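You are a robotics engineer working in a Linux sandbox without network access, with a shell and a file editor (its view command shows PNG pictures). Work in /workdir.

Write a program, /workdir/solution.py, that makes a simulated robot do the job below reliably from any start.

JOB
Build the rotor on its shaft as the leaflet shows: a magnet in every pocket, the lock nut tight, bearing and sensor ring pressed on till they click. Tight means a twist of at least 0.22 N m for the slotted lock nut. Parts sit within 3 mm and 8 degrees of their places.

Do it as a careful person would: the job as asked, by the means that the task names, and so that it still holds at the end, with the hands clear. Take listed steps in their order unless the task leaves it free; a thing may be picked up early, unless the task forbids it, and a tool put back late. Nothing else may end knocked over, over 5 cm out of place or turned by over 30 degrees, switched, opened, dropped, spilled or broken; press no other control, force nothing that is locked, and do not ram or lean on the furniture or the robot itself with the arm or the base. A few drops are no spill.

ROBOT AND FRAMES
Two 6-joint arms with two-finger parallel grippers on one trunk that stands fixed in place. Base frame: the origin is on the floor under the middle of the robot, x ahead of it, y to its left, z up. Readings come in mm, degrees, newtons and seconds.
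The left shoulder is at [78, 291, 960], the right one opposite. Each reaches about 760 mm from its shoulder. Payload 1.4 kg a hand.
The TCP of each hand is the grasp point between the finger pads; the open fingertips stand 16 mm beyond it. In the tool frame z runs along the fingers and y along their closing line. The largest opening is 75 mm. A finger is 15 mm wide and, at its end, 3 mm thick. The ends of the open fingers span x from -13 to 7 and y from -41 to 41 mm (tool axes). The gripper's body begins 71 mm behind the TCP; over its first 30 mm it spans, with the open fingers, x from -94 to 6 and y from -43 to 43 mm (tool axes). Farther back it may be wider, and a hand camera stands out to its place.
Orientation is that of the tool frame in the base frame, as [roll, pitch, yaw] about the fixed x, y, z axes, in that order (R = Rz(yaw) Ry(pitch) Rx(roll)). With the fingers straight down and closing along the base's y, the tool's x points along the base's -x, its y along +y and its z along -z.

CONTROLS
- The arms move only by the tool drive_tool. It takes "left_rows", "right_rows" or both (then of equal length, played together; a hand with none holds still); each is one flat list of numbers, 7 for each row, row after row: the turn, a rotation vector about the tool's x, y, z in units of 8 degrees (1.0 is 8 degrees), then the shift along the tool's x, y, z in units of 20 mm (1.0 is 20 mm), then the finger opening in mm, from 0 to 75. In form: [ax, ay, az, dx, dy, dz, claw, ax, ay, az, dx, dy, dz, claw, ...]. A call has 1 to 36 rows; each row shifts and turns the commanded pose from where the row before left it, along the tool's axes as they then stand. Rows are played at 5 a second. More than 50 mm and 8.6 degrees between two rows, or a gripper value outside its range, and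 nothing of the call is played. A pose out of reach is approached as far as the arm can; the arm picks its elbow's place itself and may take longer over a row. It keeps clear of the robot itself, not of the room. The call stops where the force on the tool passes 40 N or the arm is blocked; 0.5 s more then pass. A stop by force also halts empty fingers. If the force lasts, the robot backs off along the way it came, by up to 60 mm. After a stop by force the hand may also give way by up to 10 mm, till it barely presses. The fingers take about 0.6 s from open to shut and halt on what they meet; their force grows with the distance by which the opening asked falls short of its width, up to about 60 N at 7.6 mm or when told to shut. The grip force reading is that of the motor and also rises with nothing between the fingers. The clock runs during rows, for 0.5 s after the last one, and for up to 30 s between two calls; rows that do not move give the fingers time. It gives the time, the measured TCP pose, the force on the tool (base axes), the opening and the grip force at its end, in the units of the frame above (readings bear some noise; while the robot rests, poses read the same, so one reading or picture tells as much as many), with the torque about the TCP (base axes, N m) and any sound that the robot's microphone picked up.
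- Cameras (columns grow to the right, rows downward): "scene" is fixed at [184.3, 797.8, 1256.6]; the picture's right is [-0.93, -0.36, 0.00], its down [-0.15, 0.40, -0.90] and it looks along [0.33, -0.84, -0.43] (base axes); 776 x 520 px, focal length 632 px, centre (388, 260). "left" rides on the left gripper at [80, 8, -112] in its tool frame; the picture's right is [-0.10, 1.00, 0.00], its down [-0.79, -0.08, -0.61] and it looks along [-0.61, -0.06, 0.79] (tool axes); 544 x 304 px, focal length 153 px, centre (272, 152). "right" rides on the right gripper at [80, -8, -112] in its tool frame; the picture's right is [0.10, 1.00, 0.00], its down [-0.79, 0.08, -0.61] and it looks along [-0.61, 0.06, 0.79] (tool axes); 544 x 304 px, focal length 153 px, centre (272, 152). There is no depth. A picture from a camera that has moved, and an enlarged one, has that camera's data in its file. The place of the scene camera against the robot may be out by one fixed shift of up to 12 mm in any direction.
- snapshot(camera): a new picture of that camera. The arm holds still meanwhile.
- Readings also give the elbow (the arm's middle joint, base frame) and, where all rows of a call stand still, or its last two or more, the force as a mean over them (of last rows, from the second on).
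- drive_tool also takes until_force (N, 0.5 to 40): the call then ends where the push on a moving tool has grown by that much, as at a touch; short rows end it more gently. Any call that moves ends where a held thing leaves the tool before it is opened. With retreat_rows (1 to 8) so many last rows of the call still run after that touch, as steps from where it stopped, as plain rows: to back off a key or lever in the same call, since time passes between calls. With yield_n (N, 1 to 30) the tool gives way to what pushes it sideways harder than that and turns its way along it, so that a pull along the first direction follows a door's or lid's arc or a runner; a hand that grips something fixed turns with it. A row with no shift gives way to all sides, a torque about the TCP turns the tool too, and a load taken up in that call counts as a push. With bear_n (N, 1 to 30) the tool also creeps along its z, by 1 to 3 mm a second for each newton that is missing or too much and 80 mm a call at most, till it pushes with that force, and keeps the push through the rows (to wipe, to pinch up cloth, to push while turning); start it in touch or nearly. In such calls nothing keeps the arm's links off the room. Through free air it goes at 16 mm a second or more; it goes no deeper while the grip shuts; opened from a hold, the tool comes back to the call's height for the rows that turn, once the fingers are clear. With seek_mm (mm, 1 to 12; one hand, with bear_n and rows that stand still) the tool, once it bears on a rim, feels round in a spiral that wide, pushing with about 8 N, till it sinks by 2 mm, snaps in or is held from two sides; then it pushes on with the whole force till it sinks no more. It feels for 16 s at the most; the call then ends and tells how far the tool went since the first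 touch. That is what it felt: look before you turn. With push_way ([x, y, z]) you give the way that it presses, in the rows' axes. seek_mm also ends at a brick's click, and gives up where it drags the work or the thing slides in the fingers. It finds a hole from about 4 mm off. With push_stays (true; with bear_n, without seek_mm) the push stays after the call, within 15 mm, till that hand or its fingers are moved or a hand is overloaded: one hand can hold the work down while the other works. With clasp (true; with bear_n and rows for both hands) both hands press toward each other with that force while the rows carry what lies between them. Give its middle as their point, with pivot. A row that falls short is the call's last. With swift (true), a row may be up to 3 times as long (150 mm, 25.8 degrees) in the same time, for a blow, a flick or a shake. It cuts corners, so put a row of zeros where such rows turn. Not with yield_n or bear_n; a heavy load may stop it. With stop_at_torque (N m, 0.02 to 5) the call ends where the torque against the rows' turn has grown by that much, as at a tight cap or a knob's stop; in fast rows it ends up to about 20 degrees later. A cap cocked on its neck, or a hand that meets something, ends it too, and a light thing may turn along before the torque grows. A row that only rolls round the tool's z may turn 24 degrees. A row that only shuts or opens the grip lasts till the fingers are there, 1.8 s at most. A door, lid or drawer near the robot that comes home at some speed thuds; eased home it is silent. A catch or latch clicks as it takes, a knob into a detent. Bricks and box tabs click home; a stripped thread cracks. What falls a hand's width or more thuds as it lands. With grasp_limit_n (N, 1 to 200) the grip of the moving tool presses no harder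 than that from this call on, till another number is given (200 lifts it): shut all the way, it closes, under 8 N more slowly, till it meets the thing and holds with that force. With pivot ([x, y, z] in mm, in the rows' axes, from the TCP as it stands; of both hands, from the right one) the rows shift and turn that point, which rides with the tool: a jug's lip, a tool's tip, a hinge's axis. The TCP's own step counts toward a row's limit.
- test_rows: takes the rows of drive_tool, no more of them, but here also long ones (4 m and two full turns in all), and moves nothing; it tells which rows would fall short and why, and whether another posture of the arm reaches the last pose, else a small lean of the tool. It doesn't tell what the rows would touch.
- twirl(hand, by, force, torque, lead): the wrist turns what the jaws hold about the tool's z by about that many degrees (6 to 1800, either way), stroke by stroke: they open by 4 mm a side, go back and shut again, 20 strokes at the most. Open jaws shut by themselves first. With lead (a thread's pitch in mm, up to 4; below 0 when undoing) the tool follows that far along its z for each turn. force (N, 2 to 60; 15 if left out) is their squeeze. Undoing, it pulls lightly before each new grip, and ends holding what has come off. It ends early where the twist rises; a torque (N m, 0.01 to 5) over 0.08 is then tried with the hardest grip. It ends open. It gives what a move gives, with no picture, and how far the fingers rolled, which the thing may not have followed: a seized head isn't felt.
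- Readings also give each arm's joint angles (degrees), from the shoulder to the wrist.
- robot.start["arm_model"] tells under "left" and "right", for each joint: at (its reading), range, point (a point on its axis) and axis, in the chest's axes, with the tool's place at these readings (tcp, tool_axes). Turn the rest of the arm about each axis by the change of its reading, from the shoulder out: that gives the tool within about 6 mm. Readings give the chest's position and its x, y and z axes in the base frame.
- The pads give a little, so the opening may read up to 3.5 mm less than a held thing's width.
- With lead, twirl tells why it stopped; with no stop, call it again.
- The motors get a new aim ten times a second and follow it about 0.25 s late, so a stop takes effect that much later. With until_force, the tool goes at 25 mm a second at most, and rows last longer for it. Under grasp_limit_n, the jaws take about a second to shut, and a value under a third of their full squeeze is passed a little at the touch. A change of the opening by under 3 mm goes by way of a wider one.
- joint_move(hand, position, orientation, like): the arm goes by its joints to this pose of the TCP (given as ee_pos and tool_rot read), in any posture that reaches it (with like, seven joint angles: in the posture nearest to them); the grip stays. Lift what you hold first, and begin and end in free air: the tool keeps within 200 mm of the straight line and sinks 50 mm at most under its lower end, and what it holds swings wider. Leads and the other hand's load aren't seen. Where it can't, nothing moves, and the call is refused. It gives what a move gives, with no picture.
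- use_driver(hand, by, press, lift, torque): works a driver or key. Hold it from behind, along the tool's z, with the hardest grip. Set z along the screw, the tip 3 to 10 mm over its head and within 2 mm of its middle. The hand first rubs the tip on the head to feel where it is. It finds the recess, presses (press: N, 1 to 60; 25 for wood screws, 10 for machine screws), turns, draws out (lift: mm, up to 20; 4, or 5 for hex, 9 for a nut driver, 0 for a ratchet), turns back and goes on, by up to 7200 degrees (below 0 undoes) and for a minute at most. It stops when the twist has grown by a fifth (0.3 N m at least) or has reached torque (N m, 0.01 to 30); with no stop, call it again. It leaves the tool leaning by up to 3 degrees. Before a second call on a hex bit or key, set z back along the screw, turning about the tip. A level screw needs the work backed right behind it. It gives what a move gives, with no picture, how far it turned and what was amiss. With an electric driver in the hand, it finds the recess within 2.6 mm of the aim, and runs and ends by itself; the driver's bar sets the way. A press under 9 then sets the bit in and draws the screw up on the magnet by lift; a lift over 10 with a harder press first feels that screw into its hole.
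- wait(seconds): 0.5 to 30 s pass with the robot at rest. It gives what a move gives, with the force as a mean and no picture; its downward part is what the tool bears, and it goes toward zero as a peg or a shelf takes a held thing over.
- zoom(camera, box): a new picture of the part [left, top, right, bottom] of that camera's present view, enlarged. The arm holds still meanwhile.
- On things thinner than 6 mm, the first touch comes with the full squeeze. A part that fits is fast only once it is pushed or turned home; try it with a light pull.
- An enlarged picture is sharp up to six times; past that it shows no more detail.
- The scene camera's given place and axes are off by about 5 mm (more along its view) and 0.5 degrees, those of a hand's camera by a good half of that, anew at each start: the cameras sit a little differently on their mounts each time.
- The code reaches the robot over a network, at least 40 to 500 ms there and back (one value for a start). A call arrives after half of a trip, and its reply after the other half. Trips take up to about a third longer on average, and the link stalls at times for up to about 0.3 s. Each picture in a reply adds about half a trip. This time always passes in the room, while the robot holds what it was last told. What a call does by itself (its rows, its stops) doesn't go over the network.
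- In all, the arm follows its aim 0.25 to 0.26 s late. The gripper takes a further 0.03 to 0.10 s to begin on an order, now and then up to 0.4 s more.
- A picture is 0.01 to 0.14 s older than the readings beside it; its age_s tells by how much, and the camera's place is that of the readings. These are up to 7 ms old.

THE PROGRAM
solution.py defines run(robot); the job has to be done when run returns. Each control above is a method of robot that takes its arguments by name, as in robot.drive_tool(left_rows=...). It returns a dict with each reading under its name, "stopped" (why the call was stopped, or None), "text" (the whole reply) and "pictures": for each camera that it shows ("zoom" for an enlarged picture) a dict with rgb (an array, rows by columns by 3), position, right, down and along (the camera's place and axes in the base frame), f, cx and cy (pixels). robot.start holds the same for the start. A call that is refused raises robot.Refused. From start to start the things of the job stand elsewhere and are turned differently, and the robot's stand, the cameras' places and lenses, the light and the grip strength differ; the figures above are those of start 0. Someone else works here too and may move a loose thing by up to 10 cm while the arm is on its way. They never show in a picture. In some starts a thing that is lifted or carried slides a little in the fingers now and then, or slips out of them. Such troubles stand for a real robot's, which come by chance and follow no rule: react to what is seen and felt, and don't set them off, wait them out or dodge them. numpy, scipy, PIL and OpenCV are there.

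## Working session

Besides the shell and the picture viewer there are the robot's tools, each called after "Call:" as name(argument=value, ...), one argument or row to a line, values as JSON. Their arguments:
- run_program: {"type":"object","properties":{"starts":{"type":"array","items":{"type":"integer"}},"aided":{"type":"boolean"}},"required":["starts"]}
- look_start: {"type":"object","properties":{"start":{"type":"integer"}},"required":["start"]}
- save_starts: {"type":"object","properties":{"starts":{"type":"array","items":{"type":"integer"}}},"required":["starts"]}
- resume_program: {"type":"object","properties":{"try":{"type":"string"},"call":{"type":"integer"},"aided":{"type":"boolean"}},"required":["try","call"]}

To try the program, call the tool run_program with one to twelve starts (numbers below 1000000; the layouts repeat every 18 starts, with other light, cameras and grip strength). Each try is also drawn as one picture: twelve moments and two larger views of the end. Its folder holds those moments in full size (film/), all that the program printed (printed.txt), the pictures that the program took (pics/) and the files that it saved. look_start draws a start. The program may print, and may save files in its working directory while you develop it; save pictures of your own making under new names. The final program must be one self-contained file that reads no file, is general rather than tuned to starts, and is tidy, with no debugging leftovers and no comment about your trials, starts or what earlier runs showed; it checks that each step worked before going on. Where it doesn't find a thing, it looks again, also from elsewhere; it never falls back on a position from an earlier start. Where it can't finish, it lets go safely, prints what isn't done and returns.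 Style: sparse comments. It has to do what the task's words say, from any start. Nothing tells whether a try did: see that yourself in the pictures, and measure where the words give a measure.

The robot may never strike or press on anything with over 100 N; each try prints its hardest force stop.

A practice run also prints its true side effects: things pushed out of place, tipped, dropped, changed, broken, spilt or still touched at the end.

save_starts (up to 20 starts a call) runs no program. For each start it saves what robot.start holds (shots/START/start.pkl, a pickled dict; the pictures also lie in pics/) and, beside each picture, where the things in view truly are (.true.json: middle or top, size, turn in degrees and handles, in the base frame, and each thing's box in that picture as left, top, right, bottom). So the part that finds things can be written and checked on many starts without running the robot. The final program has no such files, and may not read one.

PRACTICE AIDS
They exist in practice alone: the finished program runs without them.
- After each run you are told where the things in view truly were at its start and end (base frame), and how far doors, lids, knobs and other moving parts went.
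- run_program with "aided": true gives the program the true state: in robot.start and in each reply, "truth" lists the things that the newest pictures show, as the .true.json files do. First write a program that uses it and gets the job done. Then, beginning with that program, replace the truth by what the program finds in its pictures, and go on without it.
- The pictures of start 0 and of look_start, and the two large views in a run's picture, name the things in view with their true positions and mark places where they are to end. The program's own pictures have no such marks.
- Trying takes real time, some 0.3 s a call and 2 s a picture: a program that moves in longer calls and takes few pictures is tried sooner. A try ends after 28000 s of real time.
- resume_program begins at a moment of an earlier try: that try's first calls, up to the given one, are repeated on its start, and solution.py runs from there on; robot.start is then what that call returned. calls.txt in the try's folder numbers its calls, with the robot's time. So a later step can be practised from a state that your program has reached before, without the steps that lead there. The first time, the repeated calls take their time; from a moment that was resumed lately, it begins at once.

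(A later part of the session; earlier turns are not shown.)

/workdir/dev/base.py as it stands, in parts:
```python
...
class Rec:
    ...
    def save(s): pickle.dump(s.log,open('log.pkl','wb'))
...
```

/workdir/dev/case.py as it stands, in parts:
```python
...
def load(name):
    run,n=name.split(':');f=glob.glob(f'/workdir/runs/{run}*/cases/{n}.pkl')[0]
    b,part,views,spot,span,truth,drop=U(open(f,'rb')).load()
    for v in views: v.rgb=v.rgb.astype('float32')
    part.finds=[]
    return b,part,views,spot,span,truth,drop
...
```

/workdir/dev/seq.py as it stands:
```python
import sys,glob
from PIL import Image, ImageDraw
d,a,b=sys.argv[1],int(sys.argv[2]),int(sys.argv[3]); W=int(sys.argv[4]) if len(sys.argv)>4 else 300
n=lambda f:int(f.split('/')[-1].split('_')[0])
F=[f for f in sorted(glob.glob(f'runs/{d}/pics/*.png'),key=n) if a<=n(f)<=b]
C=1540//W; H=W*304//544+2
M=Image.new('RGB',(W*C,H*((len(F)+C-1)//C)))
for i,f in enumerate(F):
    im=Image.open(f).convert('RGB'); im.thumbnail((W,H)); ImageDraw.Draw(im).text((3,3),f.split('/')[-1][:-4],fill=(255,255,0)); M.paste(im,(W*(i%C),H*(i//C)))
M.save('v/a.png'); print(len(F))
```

Call:
run_program(
  starts=[235,236,237,238,239,240,241,242,243,244,245,246],
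)

```text
start 235: the program ran to its end; ended at 1277 s after 696 calls; force stops 0; side effects: none; picture: runs/061_start235/film.png
truly, at the start (base frame, mm): balance disc middle [519.0, 290.0, 744.0], turned 81.0 degrees; lamination stack middle [505.0, 190.0, 753.0], turned 72.0 degrees; magnet blank middle [303.0, 133.0, 756.0], turned 19.0 degrees; magnet blank middle [318.0, 87.0, 756.0], turned 19.0 degrees; magnet blank middle [334.0, 42.0, 756.0], turned 19.0 degrees; magnet blank middle [348.0, 148.0, 756.0], turned 19.0 degrees; magnet blank middle [364.0, 103.0, 756.0], turned 19.0 degrees; magnet blank middle [380.0, 58.0, 756.0], turned 19.0 degrees; lamination stack middle [491.0, -112.0, 753.0], turned -104.0 degrees; magnet blank middle [447.0, -202.0, 756.0], turned 3.0 degrees; magnet blank middle [449.0, -250.0, 756.0], turned 3.0 degrees; magnet blank middle [451.0, -298.0, 756.0], turned 3.0 degrees; magnet blank middle [494.0, -200.0, 756.0], turned 3.0 degrees; magnet blank middle [497.0, -248.0, 756.0], turned 3.0 degrees; magnet blank middle [499.0, -296.0, 756.0], turned 3.0 degrees; balance disc middle [328.0, -216.0, 744.0], turned 120.0 degrees
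truly, at the end (base frame, mm): balance disc middle [480.0, 0.0, 855.0], turned -94.0 degrees; lamination stack middle [480.0, 0.0, 838.0], turned -90.0 degrees; magnet blank middle [469.0, 19.0, 813.0], turned -60.0 degrees; lamination stack middle [480.0, 0.0, 812.0], turned -90.0 degrees; balance disc middle [480.0, 0.0, 795.0], turned -90.0 degrees; slotted lock nut middle [480.0, 0.0, 864.0], turned 30.0 degrees; rotor bearing middle [480.0, 0.0, 877.0], turned 30.0 degrees; sensor ring middle [480.0, 0.0, 889.0], turned -3.0 degrees; rotor shaft middle [480.0, 0.0, 824.0], turned -91.0 degrees; magnet holder middle [472.0, -250.0, 746.0], turned -87.0 degrees; magnet holder middle [340.0, 95.0, 746.0], turned -71.0 degrees
The lock nut is tight at 0.78 N m.
The bearing has clicked home.
The ring has clicked home.
The rotor is built.

start 236: the program ran to its end; ended at 1546 s after 817 calls; force stops 0; side effects: none; picture: runs/061_start236/film.png
truly, at the start (base frame, mm): balance disc middle [505.0, 477.0, 744.0], turned -70.0 degrees; lamination stack middle [545.0, 281.0, 753.0], turned -167.0 degrees; magnet blank middle [409.0, 348.0, 756.0], turned -8.0 degrees; magnet blank middle [449.0, 294.0, 756.0], turned -8.0 degrees; magnet blank middle [443.0, 247.0, 756.0], turned -8.0 degrees; lamination stack middle [392.0, 134.0, 753.0], turned 71.0 degrees; magnet blank middle [420.0, -72.0, 756.0], turned 5.0 degrees; magnet blank middle [424.0, -119.0, 756.0], turned 5.0 degrees; magnet blank middle [428.0, -167.0, 756.0], turned 5.0 degrees; magnet blank middle [468.0, -67.0, 756.0], turned 5.0 degrees; magnet blank middle [472.0, -115.0, 756.0], turned 5.0 degrees; magnet blank middle [476.0, -163.0, 756.0], turned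 5.0 degrees; balance disc middle [580.0, -76.0, 744.0], turned -178.0 degrees; slotted lock nut middle [748.0, -154.0, 745.0], turned 20.0 degrees; rotor bearing middle [325.0, 252.0, 745.0], turned -152.0 degrees; sensor ring middle [333.0, -196.0, 745.0], turned 43.0 degrees
truly, at the end (base frame, mm): balance disc middle [530.0, 100.0, 795.0], turned -91.0 degrees; lamination stack middle [530.0, 100.0, 812.0], turned -89.0 degrees; magnet blank middle [552.0, 100.0, 813.0], turned 1.0 degrees; magnet blank middle [541.0, 82.0, 813.0], turned -59.0 degrees; magnet blank middle [551.0, 100.0, 839.0], turned -1.0 degrees; magnet blank middle [508.0, 100.0, 813.0], turned 1.0 degrees; magnet blank middle [509.0, 101.0, 839.0], turned -1.0 degrees; magnet blank middle [519.0, 118.0, 813.0], turned -59.0 degrees; lamination stack middle [530.0, 100.0, 838.0], turned -91.0 degrees; balance disc middle [530.0, 100.0, 855.0], turned -92.0 degrees; slotted lock nut middle [530.0, 100.0, 864.0], turned -25.0 degrees; rotor bearing middle [530.0, 100.0, 877.0], turned -143.0 degrees; sensor ring middle [530.0, 100.0, 889.0], turned 83.0 degrees; rotor shaft middle [530.0, 100.0, 824.0], turned -91.0 degrees; magnet holder middle [426.0, 298.0, 746.0], turned -98.0 degrees; magnet holder middle [448.0, -114.0, 746.0], turned -84.0 degrees
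Trying again: a nut is not where it was
Trying again: a nut slipped out of the left hand
Trying again: the nut does not catch on its thread
The lock nut is tight at 0.82 N m.
The bearing has clicked home.
The ring has clicked home.
The rotor is built.

start 237: the program ran to its end; ended at 1295 s after 686 calls; force stops 0; side effects: none; picture: runs/061_start237/film.png
truly, at the start (base frame, mm): balance disc middle [495.0, 206.0, 744.0], turned -170.0 degrees; lamination stack middle [411.0, 492.0, 753.0], turned 11.0 degrees; magnet blank middle [293.0, 264.0, 756.0], turned 37.0 degrees; magnet blank middle [322.0, 226.0, 756.0], turned 37.0 degrees; magnet blank middle [350.0, 187.0, 756.0], turned 37.0 degrees; magnet blank middle [332.0, 293.0, 756.0], turned 37.0 degrees; magnet blank middle [360.0, 254.0, 756.0], turned 37.0 degrees; magnet blank middle [389.0, 216.0, 756.0], turned 37.0 degrees; lamination stack middle [469.0, -241.0, 753.0], turned -106.0 degrees; magnet blank middle [404.0, -57.0, 756.0], turned -16.0 degrees; magnet blank middle [391.0, -103.0, 756.0], turned -16.0 degrees; magnet blank middle [378.0, -149.0, 756.0], turned -16.0 degrees; magnet blank middle [450.0, -70.0, 756.0], turned -16.0 degrees; magnet blank middle [437.0, -116.0, 756.0], turned -16.0 degrees; magnet blank middle [424.0, -162.0, 756.0], turned -16.0 degrees; balance disc middle [360.0, 43.0, 744.0], turned 133.0 degrees
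truly, at the end (base frame, mm): balance disc middle [480.0, 100.0, 795.0], turned -90.0 degrees; lamination stack middle [480.0, 100.0, 812.0], turned -90.0 degrees; magnet blank middle [491.0, 119.0, 813.0], turned 60.0 degrees; magnet blank middle [469.0, 81.0, 839.0], turned 59.0 degrees; magnet blank middle [502.0, 100.0, 839.0], turned -1.0 degrees; magnet blank middle [491.0, 119.0, 839.0], turned 60.0 degrees; magnet blank middle [469.0, 81.0, 813.0], turned 60.0 degrees; lamination stack middle [480.0, 100.0, 838.0], turned -91.0 degrees; balance disc middle [480.0, 100.0, 855.0], turned -93.0 degrees; slotted lock nut middle [480.0, 100.0, 864.0], turned -141.0 degrees; rotor bearing middle [480.0, 100.0, 877.0], turned 28.0 degrees; sensor ring middle [480.0, 100.0, 889.0], turned -4.0 degrees; magnet holder middle [414.0, -105.0, 746.0], turned -106.0 degrees; rotor shaft middle [480.0, 100.0, 824.0], turned -90.0 degrees; magnet holder middle [341.0, 240.0, 746.0], turned -53.0 degrees
The lock nut is tight at 0.71 N m.
Trying again: a bearing slipped out of the left hand
The bearing has clicked home.
The ring has clicked home.
The rotor is built.

start 238: the program ran to its end; ended at 1633 s after 776 calls; force stops 0; side effects: none; picture: runs/061_start238/film.png
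truly, at the start (base frame, mm): balance disc middle [412.0, 336.0, 744.0], turned 146.0 degrees; lamination stack middle [439.0, 84.0, 753.0], turned 82.0 degrees; magnet blank middle [520.0, 287.0, 756.0], turned 36.0 degrees; magnet blank middle [548.0, 248.0, 756.0], turned 36.0 degrees; magnet blank middle [576.0, 209.0, 756.0], turned 36.0 degrees; magnet blank middle [559.0, 315.0, 756.0], turned 36.0 degrees; magnet blank middle [587.0, 276.0, 756.0], turned 36.0 degrees; magnet blank middle [615.0, 237.0, 756.0], turned 36.0 degrees; lamination stack middle [585.0, 122.0, 753.0], turned 75.0 degrees; magnet blank middle [371.0, -67.0, 756.0], turned -9.0 degrees; magnet blank middle [364.0, -114.0, 756.0], turned -9.0 degrees; magnet blank middle [357.0, -162.0, 756.0], turned -9.0 degrees; magnet blank middle [419.0, -74.0, 756.0], turned -9.0 degrees; magnet blank middle [412.0, -122.0, 756.0], turned -9.0 degrees; magnet blank middle [404.0, -169.0, 756.0], turned -9.0 degrees; balance disc middle [524.0, -189.0, 744.0], turned -140.0 degrees
truly, at the end (base frame, mm): balance disc middle [530.0, 50.0, 855.0], turned -90.0 degrees; lamination stack middle [530.0, 50.0, 812.0], turned -89.0 degrees; magnet blank middle [552.0, 50.0, 839.0], turned 0.0 degrees; magnet blank middle [509.0, 49.0, 813.0], turned 1.0 degrees; magnet blank middle [541.0, 31.0, 839.0], turned -60.0 degrees; lamination stack middle [530.0, 50.0, 838.0], turned -90.0 degrees; magnet blank middle [509.0, 50.0, 839.0], turned 0.0 degrees; balance disc middle [530.0, 50.0, 795.0], turned -90.0 degrees; slotted lock nut middle [530.0, 50.0, 864.0], turned -165.0 degrees; rotor bearing middle [530.0, 50.0, 877.0], turned 22.0 degrees; sensor ring middle [530.0, 50.0, 889.0], turned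 20.0 degrees; rotor shaft middle [530.0, 50.0, 824.0], turned -90.0 degrees; magnet holder middle [565.0, 262.0, 746.0], turned -54.0 degrees; magnet holder middle [387.0, -117.0, 746.0], turned -99.0 degrees
The lock nut is tight at 1.00 N m.
The bearing has clicked home.
The ring has clicked home.
The rotor is built.

start 239: the program ran to its end; ended at 2304 s after 991 calls; force stops 0; side effects: none; picture: runs/061_start239/film.png
truly, at the start (base frame, mm): balance disc middle [591.0, 152.0, 744.0], turned 30.0 degrees; lamination stack middle [686.0, -100.0, 753.0], turned -161.0 degrees; magnet blank middle [454.0, 186.0, 756.0], turned -35.0 degrees; magnet blank middle [426.0, 146.0, 756.0], turned -35.0 degrees; magnet blank middle [399.0, 107.0, 756.0], turned -35.0 degrees; magnet blank middle [493.0, 158.0, 756.0], turned -35.0 degrees; magnet blank middle [466.0, 119.0, 756.0], turned -35.0 degrees; magnet blank middle [439.0, 80.0, 756.0], turned -35.0 degrees; lamination stack middle [378.0, -175.0, 753.0], turned 26.0 degrees; magnet blank middle [440.0, -295.0, 756.0], turned 14.0 degrees; magnet blank middle [452.0, -342.0, 756.0], turned 14.0 degrees; magnet blank middle [464.0, -388.0, 756.0], turned 14.0 degrees; magnet blank middle [487.0, -283.0, 756.0], turned 14.0 degrees; magnet blank middle [499.0, -330.0, 756.0], turned 14.0 degrees; magnet blank middle [510.0, -377.0, 756.0], turned 14.0 degrees; balance disc middle [638.0, -260.0, 744.0], turned 25.0 degrees
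truly, at the end (base frame, mm): balance disc middle [580.0, -100.0, 795.0], turned -88.0 degrees; lamination stack middle [580.0, -100.0, 838.0], turned -91.0 degrees; magnet blank middle [591.0, -81.0, 813.0], turned -119.0 degrees; magnet blank middle [591.0, -118.0, 813.0], turned -59.0 degrees; magnet blank middle [570.0, -119.0, 813.0], turned -118.0 degrees; lamination stack middle [580.0, -100.0, 812.0], turned -89.0 degrees; balance disc middle [580.0, -100.0, 855.0], turned -89.0 degrees; slotted lock nut middle [580.0, -100.0, 864.0], turned 155.0 degrees; rotor bearing middle [580.0, -100.0, 877.0], turned 137.0 degrees; sensor ring middle [580.0, -100.0, 889.0], turned 75.0 degrees; magnet holder middle [475.0, -335.0, 746.0], turned -77.0 degrees; rotor shaft middle [580.0, -100.0, 824.0], turned -90.0 degrees; magnet holder middle [446.0, 131.0, 746.0], turned -126.0 degrees
Trying again: a stack slipped out of the left hand
Trying again: a stack is not seen on its seat
The lock nut is tight at 0.65 N m.
The bearing has clicked home.
The ring has clicked home.
The rotor is built.

start 240: the program ran to its end; ended at 1443 s after 811 calls; force stops 0; side effects: none; picture: runs/061_start240/film.png
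truly, at the start (base frame, mm): balance disc middle [415.0, 123.0, 744.0], turned 3.0 degrees; lamination stack middle [612.0, -23.0, 753.0], turned -99.0 degrees; magnet blank middle [529.0, 259.0, 756.0], turned -11.0 degrees; magnet blank middle [521.0, 212.0, 756.0], turned -11.0 degrees; magnet blank middle [512.0, 164.0, 756.0], turned -11.0 degrees; magnet blank middle [577.0, 250.0, 756.0], turned -11.0 degrees; magnet blank middle [568.0, 203.0, 756.0], turned -11.0 degrees; magnet blank middle [559.0, 156.0, 756.0], turned -11.0 degrees; lamination stack middle [551.0, -302.0, 753.0], turned 36.0 degrees; magnet blank middle [521.0, -109.0, 756.0], turned -11.0 degrees; magnet blank middle [512.0, -156.0, 756.0], turned -11.0 degrees; magnet blank middle [503.0, -203.0, 756.0], turned -11.0 degrees; magnet blank middle [568.0, -118.0, 756.0], turned -11.0 degrees; magnet blank middle [559.0, -165.0, 756.0], turned -11.0 degrees; magnet blank middle [550.0, -212.0, 756.0], turned -11.0 degrees; balance disc middle [694.0, -216.0, 744.0], turned 151.0 degrees
truly, at the end (base frame, mm): balance disc middle [530.0, 0.0, 795.0], turned -91.0 degrees; lamination stack middle [530.0, 0.0, 812.0], turned -91.0 degrees; magnet blank middle [541.0, 18.0, 839.0], turned -121.0 degrees; magnet blank middle [520.0, 19.0, 839.0], turned -61.0 degrees; magnet blank middle [541.0, 19.0, 813.0], turned 60.0 degrees; magnet blank middle [520.0, 19.0, 813.0], turned -61.0 degrees; magnet blank middle [552.0, 0.0, 813.0], turned -1.0 degrees; lamination stack middle [530.0, 0.0, 838.0], turned -91.0 degrees; magnet blank middle [541.0, -19.0, 839.0], turned -61.0 degrees; magnet blank middle [519.0, -19.0, 839.0], turned 58.0 degrees; magnet blank middle [519.0, -18.0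, 813.0], turned 59.0 degrees; magnet blank middle [508.0, 0.0, 839.0], turned -2.0 degrees; magnet blank middle [509.0, 1.0, 813.0], turned -2.0 degrees; magnet blank middle [552.0, 0.0, 839.0], turned -1.0 degrees; balance disc middle [530.0, 0.0, 855.0], turned -86.0 degrees; slotted lock nut middle [530.0, 0.0, 864.0], turned -114.0 degrees
The lock nut is tight at 0.57 N m.
The bearing has clicked home.
The ring has clicked home.
The rotor is built.

start 241: the program ran to its end; ended at 1410 s after 734 calls; force stops 0; side effects: none; picture: runs/061_start241/film.png
truly, at the start (base frame, mm): balance disc middle [622.0, 77.0, 744.0], turned 114.0 degrees; lamination stack middle [420.0, -60.0, 753.0], turned 3.0 degrees; magnet blank middle [487.0, 174.0, 756.0], turned -15.0 degrees; magnet blank middle [474.0, 128.0, 756.0], turned -15.0 degrees; magnet blank middle [462.0, 82.0, 756.0], turned -15.0 degrees; magnet blank middle [533.0, 162.0, 756.0], turned -15.0 degrees; magnet blank middle [521.0, 115.0, 756.0], turned -15.0 degrees; magnet blank middle [508.0, 69.0, 756.0], turned -15.0 degrees; lamination stack middle [614.0, -259.0, 753.0], turned 155.0 degrees; magnet blank middle [382.0, -218.0, 756.0], turned -30.0 degrees; magnet blank middle [359.0, -260.0, 756.0], turned -30.0 degrees; magnet blank middle [335.0, -302.0, 756.0], turned -30.0 degrees; magnet blank middle [424.0, -242.0, 756.0], turned -30.0 degrees; magnet blank middle [400.0, -284.0, 756.0], turned -30.0 degrees; magnet blank middle [377.0, -326.0, 756.0], turned -30.0 degrees; balance disc middle [368.0, -418.0, 744.0], turned 124.0 degrees
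truly, at the end (base frame, mm): balance disc middle [530.0, -50.0, 855.0], turned -88.0 degrees; lamination stack middle [530.0, -50.0, 812.0], turned -91.0 degrees; magnet blank middle [541.0, -31.0, 813.0], turned 59.0 degrees; lamination stack middle [530.0, -50.0, 838.0], turned -91.0 degrees; magnet blank middle [519.0, -68.0, 813.0], turned 59.0 degrees; magnet blank middle [509.0, -50.0, 839.0], turned -1.0 degrees; balance disc middle [530.0, -50.0, 795.0], turned -92.0 degrees; slotted lock nut middle [530.0, -50.0, 864.0], turned -47.0 degrees; rotor bearing middle [530.0, -50.0, 877.0], turned 127.0 degrees; sensor ring middle [530.0, -50.0, 889.0], turned -155.0 degrees; magnet holder middle [380.0, -274.0, 746.0], turned -119.0 degrees; rotor shaft middle [530.0, -50.0, 824.0], turned -91.0 degrees; magnet holder middle [497.0, 121.0, 746.0], turned -105.0 degrees
The lock nut is tight at 0.86 N m.
The bearing has clicked home.
The ring has clicked home.
The rotor is built.

start 242: the program ran to its end; ended at 1295 s after 708 calls; force stops 0; side effects: none; picture: runs/061_start242/film.png
truly, at the start (base frame, mm): balance disc middle [622.0, 121.0, 744.0], turned -147.0 degrees; lamination stack middle [294.0, -123.0, 753.0], turned 156.0 degrees; magnet blank middle [351.0, 215.0, 756.0], turned 6.0 degrees; magnet blank middle [356.0, 167.0, 756.0], turned 6.0 degrees; magnet blank middle [361.0, 119.0, 756.0], turned 6.0 degrees; magnet blank middle [399.0, 220.0, 756.0], turned 6.0 degrees; magnet blank middle [404.0, 172.0, 756.0], turned 6.0 degrees; magnet blank middle [409.0, 124.0, 756.0], turned 6.0 degrees; lamination stack middle [384.0, 18.0, 753.0], turned -105.0 degrees; magnet blank middle [382.0, -199.0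, 756.0], turned 15.0 degrees; magnet blank middle [395.0, -246.0, 756.0], turned 15.0 degrees; magnet blank middle [407.0, -292.0, 756.0], turned 15.0 degrees; magnet blank middle [428.0, -186.0, 756.0], turned 15.0 degrees; magnet blank middle [441.0, -233.0, 756.0], turned 15.0 degrees; magnet blank middle [454.0, -279.0, 756.0], turned 15.0 degrees; balance disc middle [463.0, -458.0, 744.0], turned -33.0 degrees
truly, at the end (base frame, mm): balance disc middle [480.0, 0.0, 795.0], turned -91.0 degrees; lamination stack middle [480.0, 0.0, 838.0], turned -90.0 degrees; magnet blank middle [490.0, -19.0, 813.0], turned -60.0 degrees; magnet blank middle [470.0, 18.0, 839.0], turned -60.0 degrees; magnet blank middle [469.0, 18.0, 813.0], turned -60.0 degrees; magnet blank middle [501.0, 0.0, 839.0], turned 0.0 degrees; lamination stack middle [480.0, 0.0, 812.0], turned -90.0 degrees; balance disc middle [480.0, 0.0, 855.0], turned -90.0 degrees; slotted lock nut middle [480.0, 0.0, 864.0], turned -47.0 degrees; rotor bearing middle [480.0, 0.0, 877.0], turned -143.0 degrees; sensor ring middle [480.0, 0.0, 889.0], turned 179.0 degrees; magnet holder middle [378.0, 170.0, 746.0], turned -84.0 degrees; rotor shaft middle [480.0, 0.0, 824.0], turned -91.0 degrees; magnet holder middle [419.0, -240.0, 746.0], turned -75.0 degrees
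The lock nut is tight at 0.69 N m.
The bearing has clicked home.
The ring has clicked home.
The rotor is built.

start 243: the program ran to its end; ended at 1350 s after 680 calls; force stops 0; side effects: none; picture: runs/061_start243/film.png
truly, at the start (base frame, mm): balance disc middle [552.0, 304.0, 744.0], turned 51.0 degrees; lamination stack middle [365.0, -14.0, 753.0], turned 68.0 degrees; magnet blank middle [391.0, 214.0, 756.0], turned 8.0 degrees; magnet blank middle [398.0, 167.0, 756.0], turned 8.0 degrees; magnet blank middle [405.0, 119.0, 756.0], turned 8.0 degrees; magnet blank middle [439.0, 221.0, 756.0], turned 8.0 degrees; magnet blank middle [446.0, 173.0, 756.0], turned 8.0 degrees; magnet blank middle [452.0, 126.0, 756.0], turned 8.0 degrees; lamination stack middle [579.0, 54.0, 753.0], turned -74.0 degrees; magnet blank middle [400.0, -131.0, 756.0], turned 3.0 degrees; magnet blank middle [402.0, -179.0, 756.0], turned 3.0 degrees; magnet blank middle [405.0, -227.0, 756.0], turned 3.0 degrees; magnet blank middle [448.0, -129.0, 756.0], turned 3.0 degrees; magnet blank middle [450.0, -177.0, 756.0], turned 3.0 degrees; magnet blank middle [453.0, -225.0, 756.0], turned 3.0 degrees; balance disc middle [534.0, -140.0, 744.0], turned 71.0 degrees
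truly, at the end (base frame, mm): balance disc middle [480.0, 50.0, 795.0], turned -90.0 degrees; lamination stack middle [480.0, 50.0, 838.0], turned -91.0 degrees; magnet blank middle [491.0, 32.0, 813.0], turned -61.0 degrees; magnet blank middle [470.0, 69.0, 839.0], turned -61.0 degrees; magnet blank middle [502.0, 50.0, 813.0], turned -2.0 degrees; magnet blank middle [470.0, 69.0, 813.0], turned -61.0 degrees; magnet blank middle [501.0, 50.0, 839.0], turned -1.0 degrees; lamination stack middle [480.0, 50.0, 812.0], turned -91.0 degrees; balance disc middle [480.0, 50.0, 855.0], turned -90.0 degrees; slotted lock nut middle [480.0, 50.0, 864.0], turned 84.0 degrees; rotor bearing middle [480.0, 50.0, 877.0], turned 2.0 degrees; sensor ring middle [480.0, 50.0, 889.0], turned -28.0 degrees; magnet holder middle [428.0, -177.0, 746.0], turned -88.0 degrees; rotor shaft middle [480.0, 50.0, 824.0], turned -91.0 degrees; magnet holder middle [422.0, 171.0, 746.0], turned -82.0 degrees
The lock nut is tight at 0.63 N m.
The bearing has clicked home.
The ring has clicked home.
The rotor is built.

start 244: the program ran to its end; ended at 1332 s after 718 calls; force stops 0; side effects: none; picture: runs/061_start244/film.png
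truly, at the start (base frame, mm): balance disc middle [472.0, 287.0, 744.0], turned -76.0 degrees; lamination stack middle [562.0, 216.0, 753.0], turned 18.0 degrees; magnet blank middle [435.0, 134.0, 756.0], turned -14.0 degrees; magnet blank middle [423.0, 87.0, 756.0], turned -14.0 degrees; magnet blank middle [411.0, 41.0, 756.0], turned -14.0 degrees; magnet blank middle [482.0, 122.0, 756.0], turned -14.0 degrees; magnet blank middle [470.0, 75.0, 756.0], turned -14.0 degrees; magnet blank middle [458.0, 29.0, 756.0], turned -14.0 degrees; lamination stack middle [629.0, -313.0, 753.0], turned 39.0 degrees; magnet blank middle [457.0, -276.0, 756.0], turned 18.0 degrees; magnet blank middle [472.0, -321.0, 756.0], turned 18.0 degrees; magnet blank middle [487.0, -367.0, 756.0], turned 18.0 degrees; magnet blank middle [503.0, -261.0, 756.0], turned 18.0 degrees; magnet blank middle [518.0, -307.0, 756.0], turned 18.0 degrees; magnet blank middle [533.0, -352.0, 756.0], turned 18.0 degrees; balance disc middle [696.0, -442.0, 744.0], turned -166.0 degrees
truly, at the end (base frame, mm): balance disc middle [530.0, -50.0, 795.0], turned -91.0 degrees; lamination stack middle [530.0, -50.0, 812.0], turned -91.0 degrees; magnet blank middle [541.0, -69.0, 813.0], turned -61.0 degrees; magnet blank middle [540.0, -69.0, 839.0], turned -61.0 degrees; magnet blank middle [541.0, -32.0, 813.0], turned 59.0 degrees; magnet blank middle [520.0, -32.0, 839.0], turned -61.0 degrees; magnet blank middle [541.0, -32.0, 839.0], turned 59.0 degrees; lamination stack middle [530.0, -50.0, 838.0], turned -91.0 degrees; balance disc middle [530.0, -50.0, 855.0], turned -86.0 degrees; slotted lock nut middle [530.0, -50.0, 864.0], turned -51.0 degrees; rotor bearing middle [530.0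, -50.0, 877.0], turned 11.0 degrees; sensor ring middle [530.0, -50.0, 889.0], turned 146.0 degrees; rotor shaft middle [530.0, -50.0, 824.0], turned -91.0 degrees; magnet holder middle [494.0, -314.0, 746.0], turned -72.0 degrees; magnet holder middle [446.0, 80.0, 746.0], turned -105.0 degrees
Trying again: a disc is not where it was
The lock nut is tight at 0.70 N m.
The bearing has clicked home.
The ring has clicked home.
The rotor is built.

start 245: the program ran to its end; ended at 1568 s after 680 calls; force stops 0; side effects: none; picture: runs/061_start245/film.png
truly, at the start (base frame, mm): balance disc middle [393.0, 431.0, 744.0], turned 40.0 degrees; lamination stack middle [385.0, 83.0, 753.0], turned -45.0 degrees; magnet blank middle [432.0, 310.0, 756.0], turned -32.0 degrees; magnet blank middle [407.0, 270.0, 756.0], turned -32.0 degrees; magnet blank middle [473.0, 285.0, 756.0], turned -32.0 degrees; magnet blank middle [448.0, 244.0, 756.0], turned -32.0 degrees; magnet blank middle [423.0, 204.0, 756.0], turned -32.0 degrees; lamination stack middle [518.0, -38.0, 753.0], turned -32.0 degrees; magnet blank middle [372.0, -71.0, 756.0], turned -4.0 degrees; magnet blank middle [369.0, -118.0, 756.0], turned -4.0 degrees; magnet blank middle [366.0, -166.0, 756.0], turned -4.0 degrees; magnet blank middle [420.0, -74.0, 756.0], turned -4.0 degrees; magnet blank middle [417.0, -122.0, 756.0], turned -4.0 degrees; magnet blank middle [413.0, -170.0, 756.0], turned -4.0 degrees; balance disc middle [499.0, -308.0, 744.0], turned 35.0 degrees; slotted lock nut middle [281.0, -111.0, 745.0], turned -5.0 degrees
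truly, at the end (base frame, mm): balance disc middle [480.0, 100.0, 795.0], turned -90.0 degrees; lamination stack middle [480.0, 100.0, 812.0], turned -90.0 degrees; magnet blank middle [491.0, 82.0, 813.0], turned -60.0 degrees; magnet blank middle [501.0, 101.0, 813.0], turned 0.0 degrees; magnet blank middle [491.0, 82.0, 839.0], turned -60.0 degrees; magnet blank middle [501.0, 101.0, 839.0], turned 0.0 degrees; magnet blank middle [459.0, 101.0, 813.0], turned 0.0 degrees; magnet blank middle [469.0, 119.0, 813.0], turned -61.0 degrees; lamination stack middle [480.0, 100.0, 838.0], turned -90.0 degrees; balance disc middle [480.0, 100.0, 855.0], turned -90.0 degrees; slotted lock nut middle [480.0, 100.0, 864.0], turned 29.0 degrees; rotor bearing middle [480.0, 100.0, 877.0], turned -48.0 degrees; sensor ring middle [480.0, 100.0, 889.0], turned -129.0 degrees; magnet holder middle [392.0, -119.0, 746.0], turned -93.0 degrees; rotor shaft middle [480.0, 100.0, 824.0], turned -90.0 degrees; magnet holder middle [426.0, 256.0, 746.0], turned -122.0 degrees
The lock nut is tight at 0.80 N m.
The bearing has clicked home.
The ring has clicked home.
The rotor is built.

start 246: the program ran to its end; ended at 1601 s after 793 calls; force stops 0; side effects: none; picture: runs/061_start246/film.png
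truly, at the start (base frame, mm): balance disc middle [474.0, 54.0, 744.0], turned 91.0 degrees; lamination stack middle [698.0, 353.0, 753.0], turned -28.0 degrees; magnet blank middle [488.0, 365.0, 756.0], turned -4.0 degrees; magnet blank middle [485.0, 318.0, 756.0], turned -4.0 degrees; magnet blank middle [481.0, 270.0, 756.0], turned -4.0 degrees; magnet blank middle [536.0, 362.0, 756.0], turned -4.0 degrees; magnet blank middle [533.0, 314.0, 756.0], turned -4.0 degrees; magnet blank middle [529.0, 266.0, 756.0], turned -4.0 degrees; lamination stack middle [590.0, 185.0, 753.0], turned 59.0 degrees; magnet blank middle [498.0, -18.0, 756.0], turned -17.0 degrees; magnet blank middle [484.0, -64.0, 756.0], turned -17.0 degrees; magnet blank middle [470.0, -109.0, 756.0], turned -17.0 degrees; magnet blank middle [544.0, -32.0, 756.0], turned -17.0 degrees; magnet blank middle [530.0, -78.0, 756.0], turned -17.0 degrees; magnet blank middle [516.0, -124.0, 756.0], turned -17.0 degrees; balance disc middle [690.0, -263.0, 744.0], turned -5.0 degrees
truly, at the end (base frame, mm): balance disc middle [580.0, 100.0, 855.0], turned -92.0 degrees; lamination stack middle [580.0, 100.0, 812.0], turned -90.0 degrees; magnet blank middle [569.0, 82.0, 813.0], turned -120.0 degrees; magnet blank middle [590.0, 119.0, 839.0], turned -119.0 degrees; magnet blank middle [569.0, 118.0, 839.0], turned -59.0 degrees; magnet blank middle [569.0, 81.0, 839.0], turned -119.0 degrees; magnet blank middle [559.0, 100.0, 813.0], turned 1.0 degrees; magnet blank middle [569.0, 119.0, 813.0], turned -60.0 degrees; lamination stack middle [580.0, 100.0, 838.0], turned -89.0 degrees; balance disc middle [580.0, 100.0, 795.0], turned -89.0 degrees; slotted lock nut middle [580.0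, 100.0, 864.0], turned 151.0 degrees; rotor bearing middle [580.0, 100.0, 877.0], turned 133.0 degrees; sensor ring middle [580.0, 100.0, 889.0], turned -84.0 degrees; rotor shaft middle [580.0, 100.0, 824.0], turned -90.0 degrees; magnet holder middle [506.0, 316.0, 746.0], turned -93.0 degrees; magnet holder middle [506.0, -67.0, 746.0], turned -107.0 degrees
The lock nut is tight at 0.79 N m.
The bearing has clicked home.
The ring has clicked home.
The rotor is built.
```

```bash
cd /workdir; cp solution.py v/tidy_061_ok.py
python3 - <<'E'
from PIL import Image, ImageDraw
import glob
n=lambda f:int(f.split('/')[-1].split('_')[0])
M=Image.new('RGB',(390*4,250*6))
for i,s in enumerate(range(235,247)):
    a=Image.open(sorted(glob.glob(f'runs/061_start{s}/film/11_*.png'))[0]).convert('RGB').resize((390,244))
    b=Image.open(sorted(glob.glob(f'runs/061_start{s}/pics/*_zoom.png'),key=n)[-1]).convert('RGB'); b.thumbnail((390,244))
    ImageDraw.Draw(a).text((4,4),str(s),fill=(255,0,0))
    M.paste(a,(780*(i%2),250*(i//2))); M.paste(b,(780*(i%2)+390,250*(i//2)))
M.save('v/end061.png')
E
```

```text
(no output)
```

View /workdir/v/end061.png

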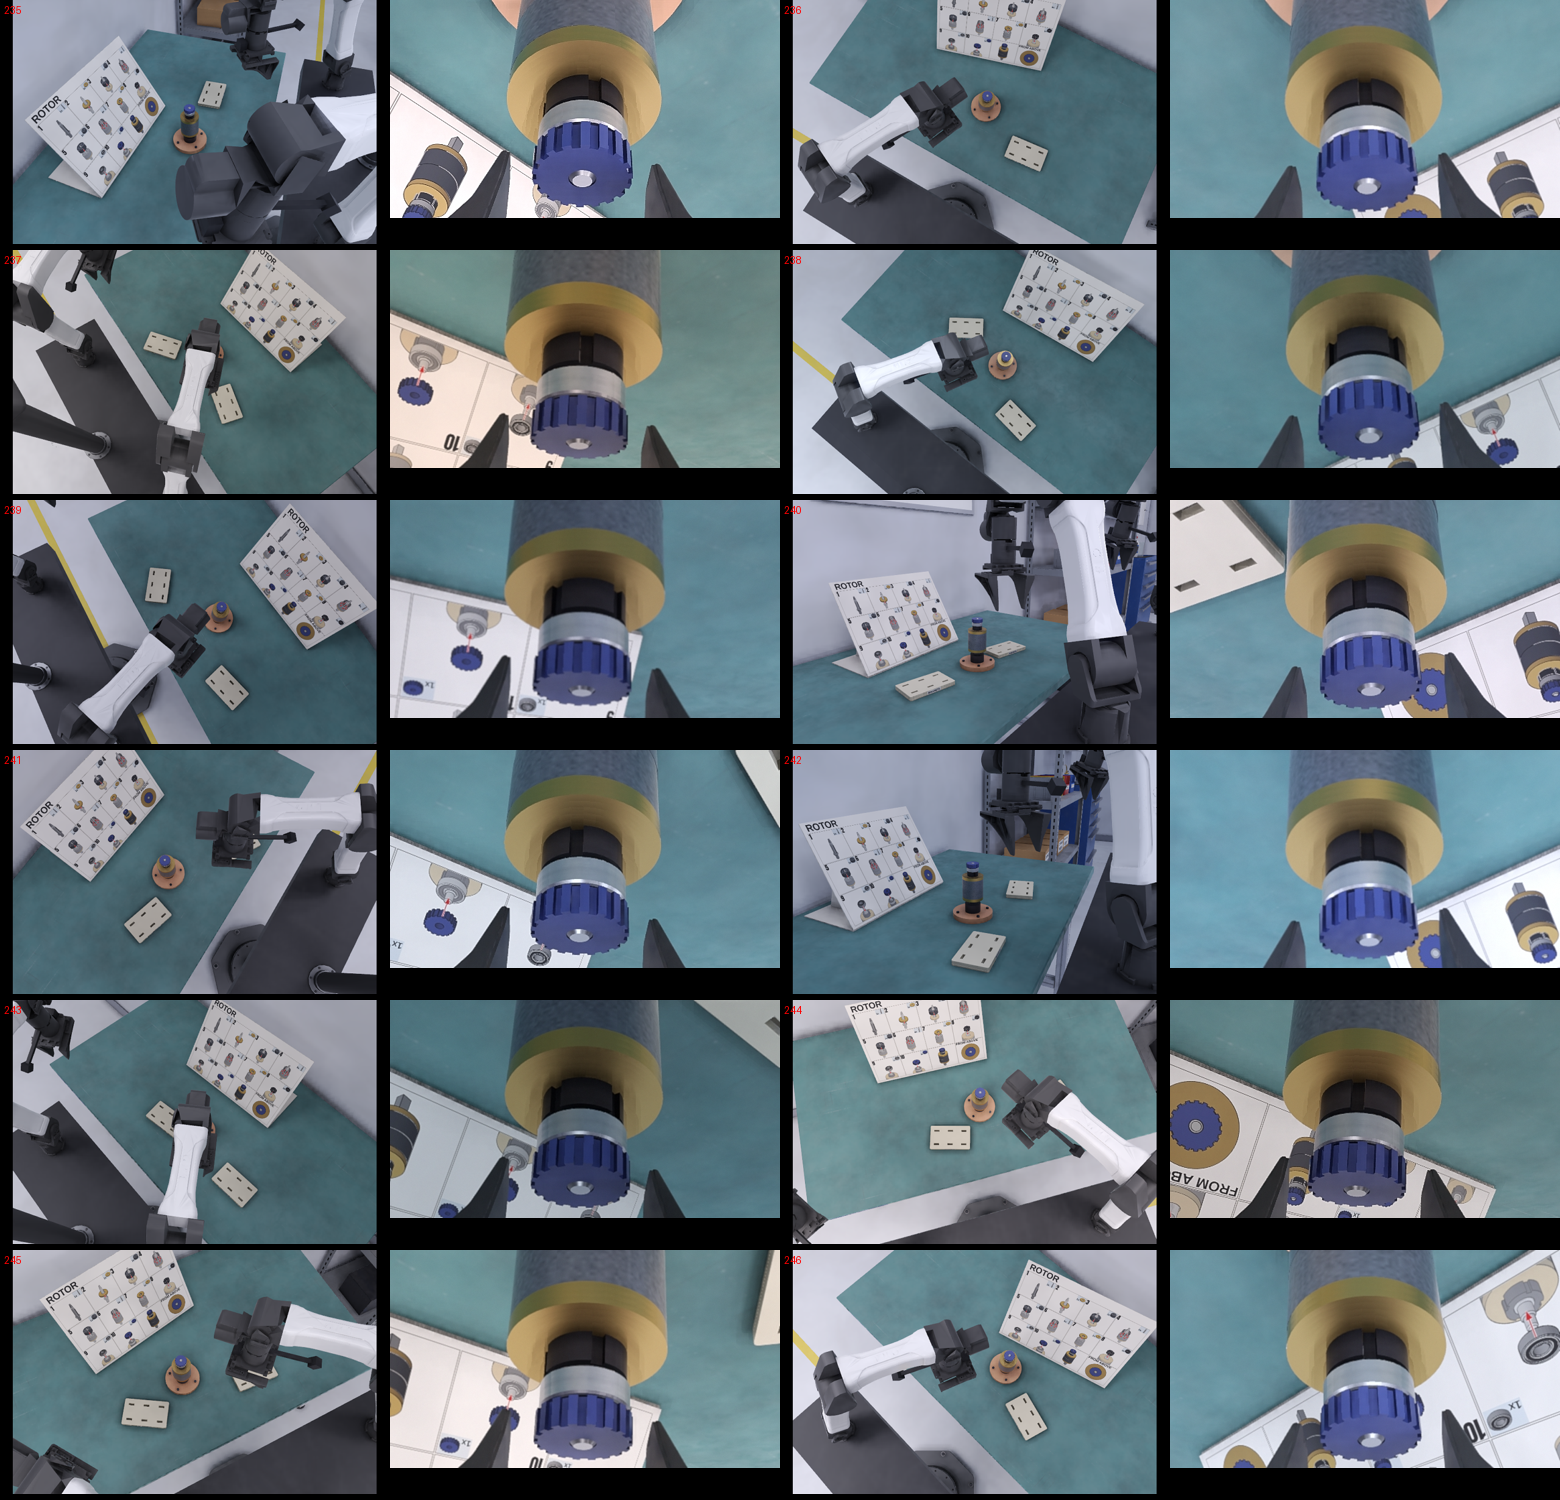

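View /workdir/runs/061_start239/film.png

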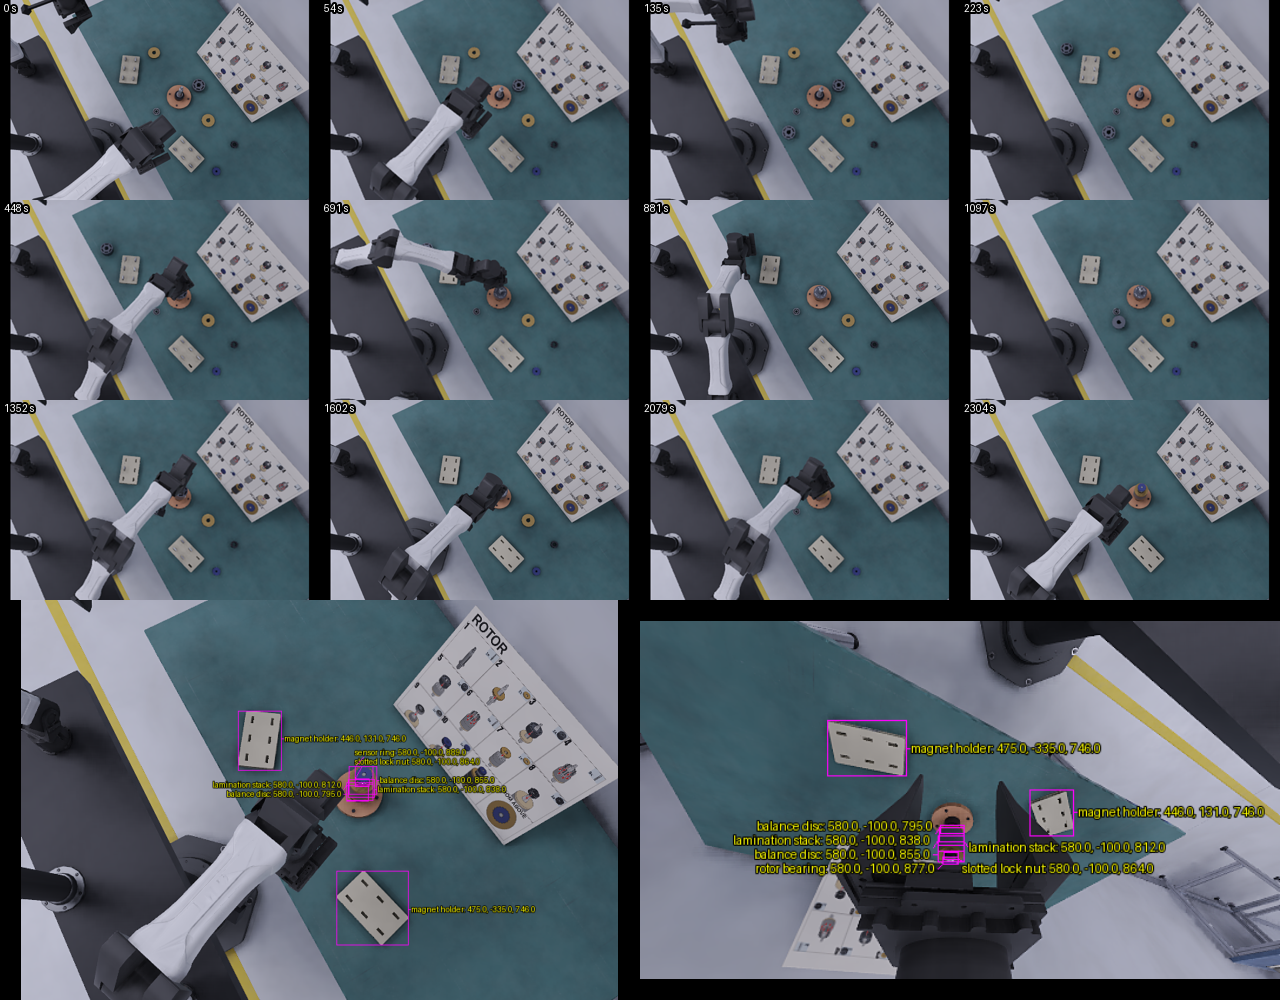

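```bash
cd /workdir; awk '$2>860 && $2<1110' runs/061_start239/calls.txt | sed -n '1p;$p'; python3 dev/seq.py 061_start239 400 520 190
cat > dev/layers2.py <<'E'
import json,glob,sys,numpy as np,cv2
from PIL import Image, ImageDraw
AX={235:(480,0),236:(530,100),237:(480,100),238:(530,50),239:(580,-100),240:(530,0),241:(530,-50),242:(480,0),243:(480,50),244:(530,-50),245:(480,100),246:(580,100)}
n=lambda f:int(f.split('/')[-1].split('_')[0])
def groups(s):
    ax=np.array(AX[s],float); G=[[]]
    for f in sorted(glob.glob(f'runs/061_start{s}/pics/*_zoom.json'),key=n):
        j=json.load(open(f)); w,h=Image.open(f[:-5]+'.png').size
        d=np.array(j['along'])+np.array(j['right'])*(w/2-j['cx'])/j['f']+np.array(j['down'])*(h/2-j['cy'])/j['f']
        p=np.array(j['position']); t=((ax-p[:2])@d[:2])/(d[:2]@d[:2]); q=p+t*d
        if n(f)>110 and np.linalg.norm(q[:2]-ax)<22 and 740<q[2]<1000 and 0<t<400: G[-1].append(f[:-5]+'.png')
        elif G[-1]: G.append([])
    return [g for g in G if len(g)>=3]
if __name__=='__main__':
    W=190; M=Image.new('RGB',(W*8,110*12))
    for i,s in enumerate(AX):
        G=groups(s); print(s,len(G),end='; ')
        for k,g in enumerate([G[j] for j in (6,7,8,9,13,14,15,16)]):
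            im=Image.open(g[-1]).convert('RGB'); im.thumbnail((W,W)); ImageDraw.Draw(im).text((3,3),f"{s} {n(g[-1])}",fill=(255,255,0)); M.paste(im,(W*k,110*i))
    M.save('v/layers061.png')
E
python3 dev/layers2.py
```

```text
370 861.0 s joint_move
454 1107.3 s zoom
33
235 19; 236 20; 237 18; 238 18; 239 20; 240 18; 241 19; 242 19; 243 18; 244 18; 245 19; 246 19; 
```

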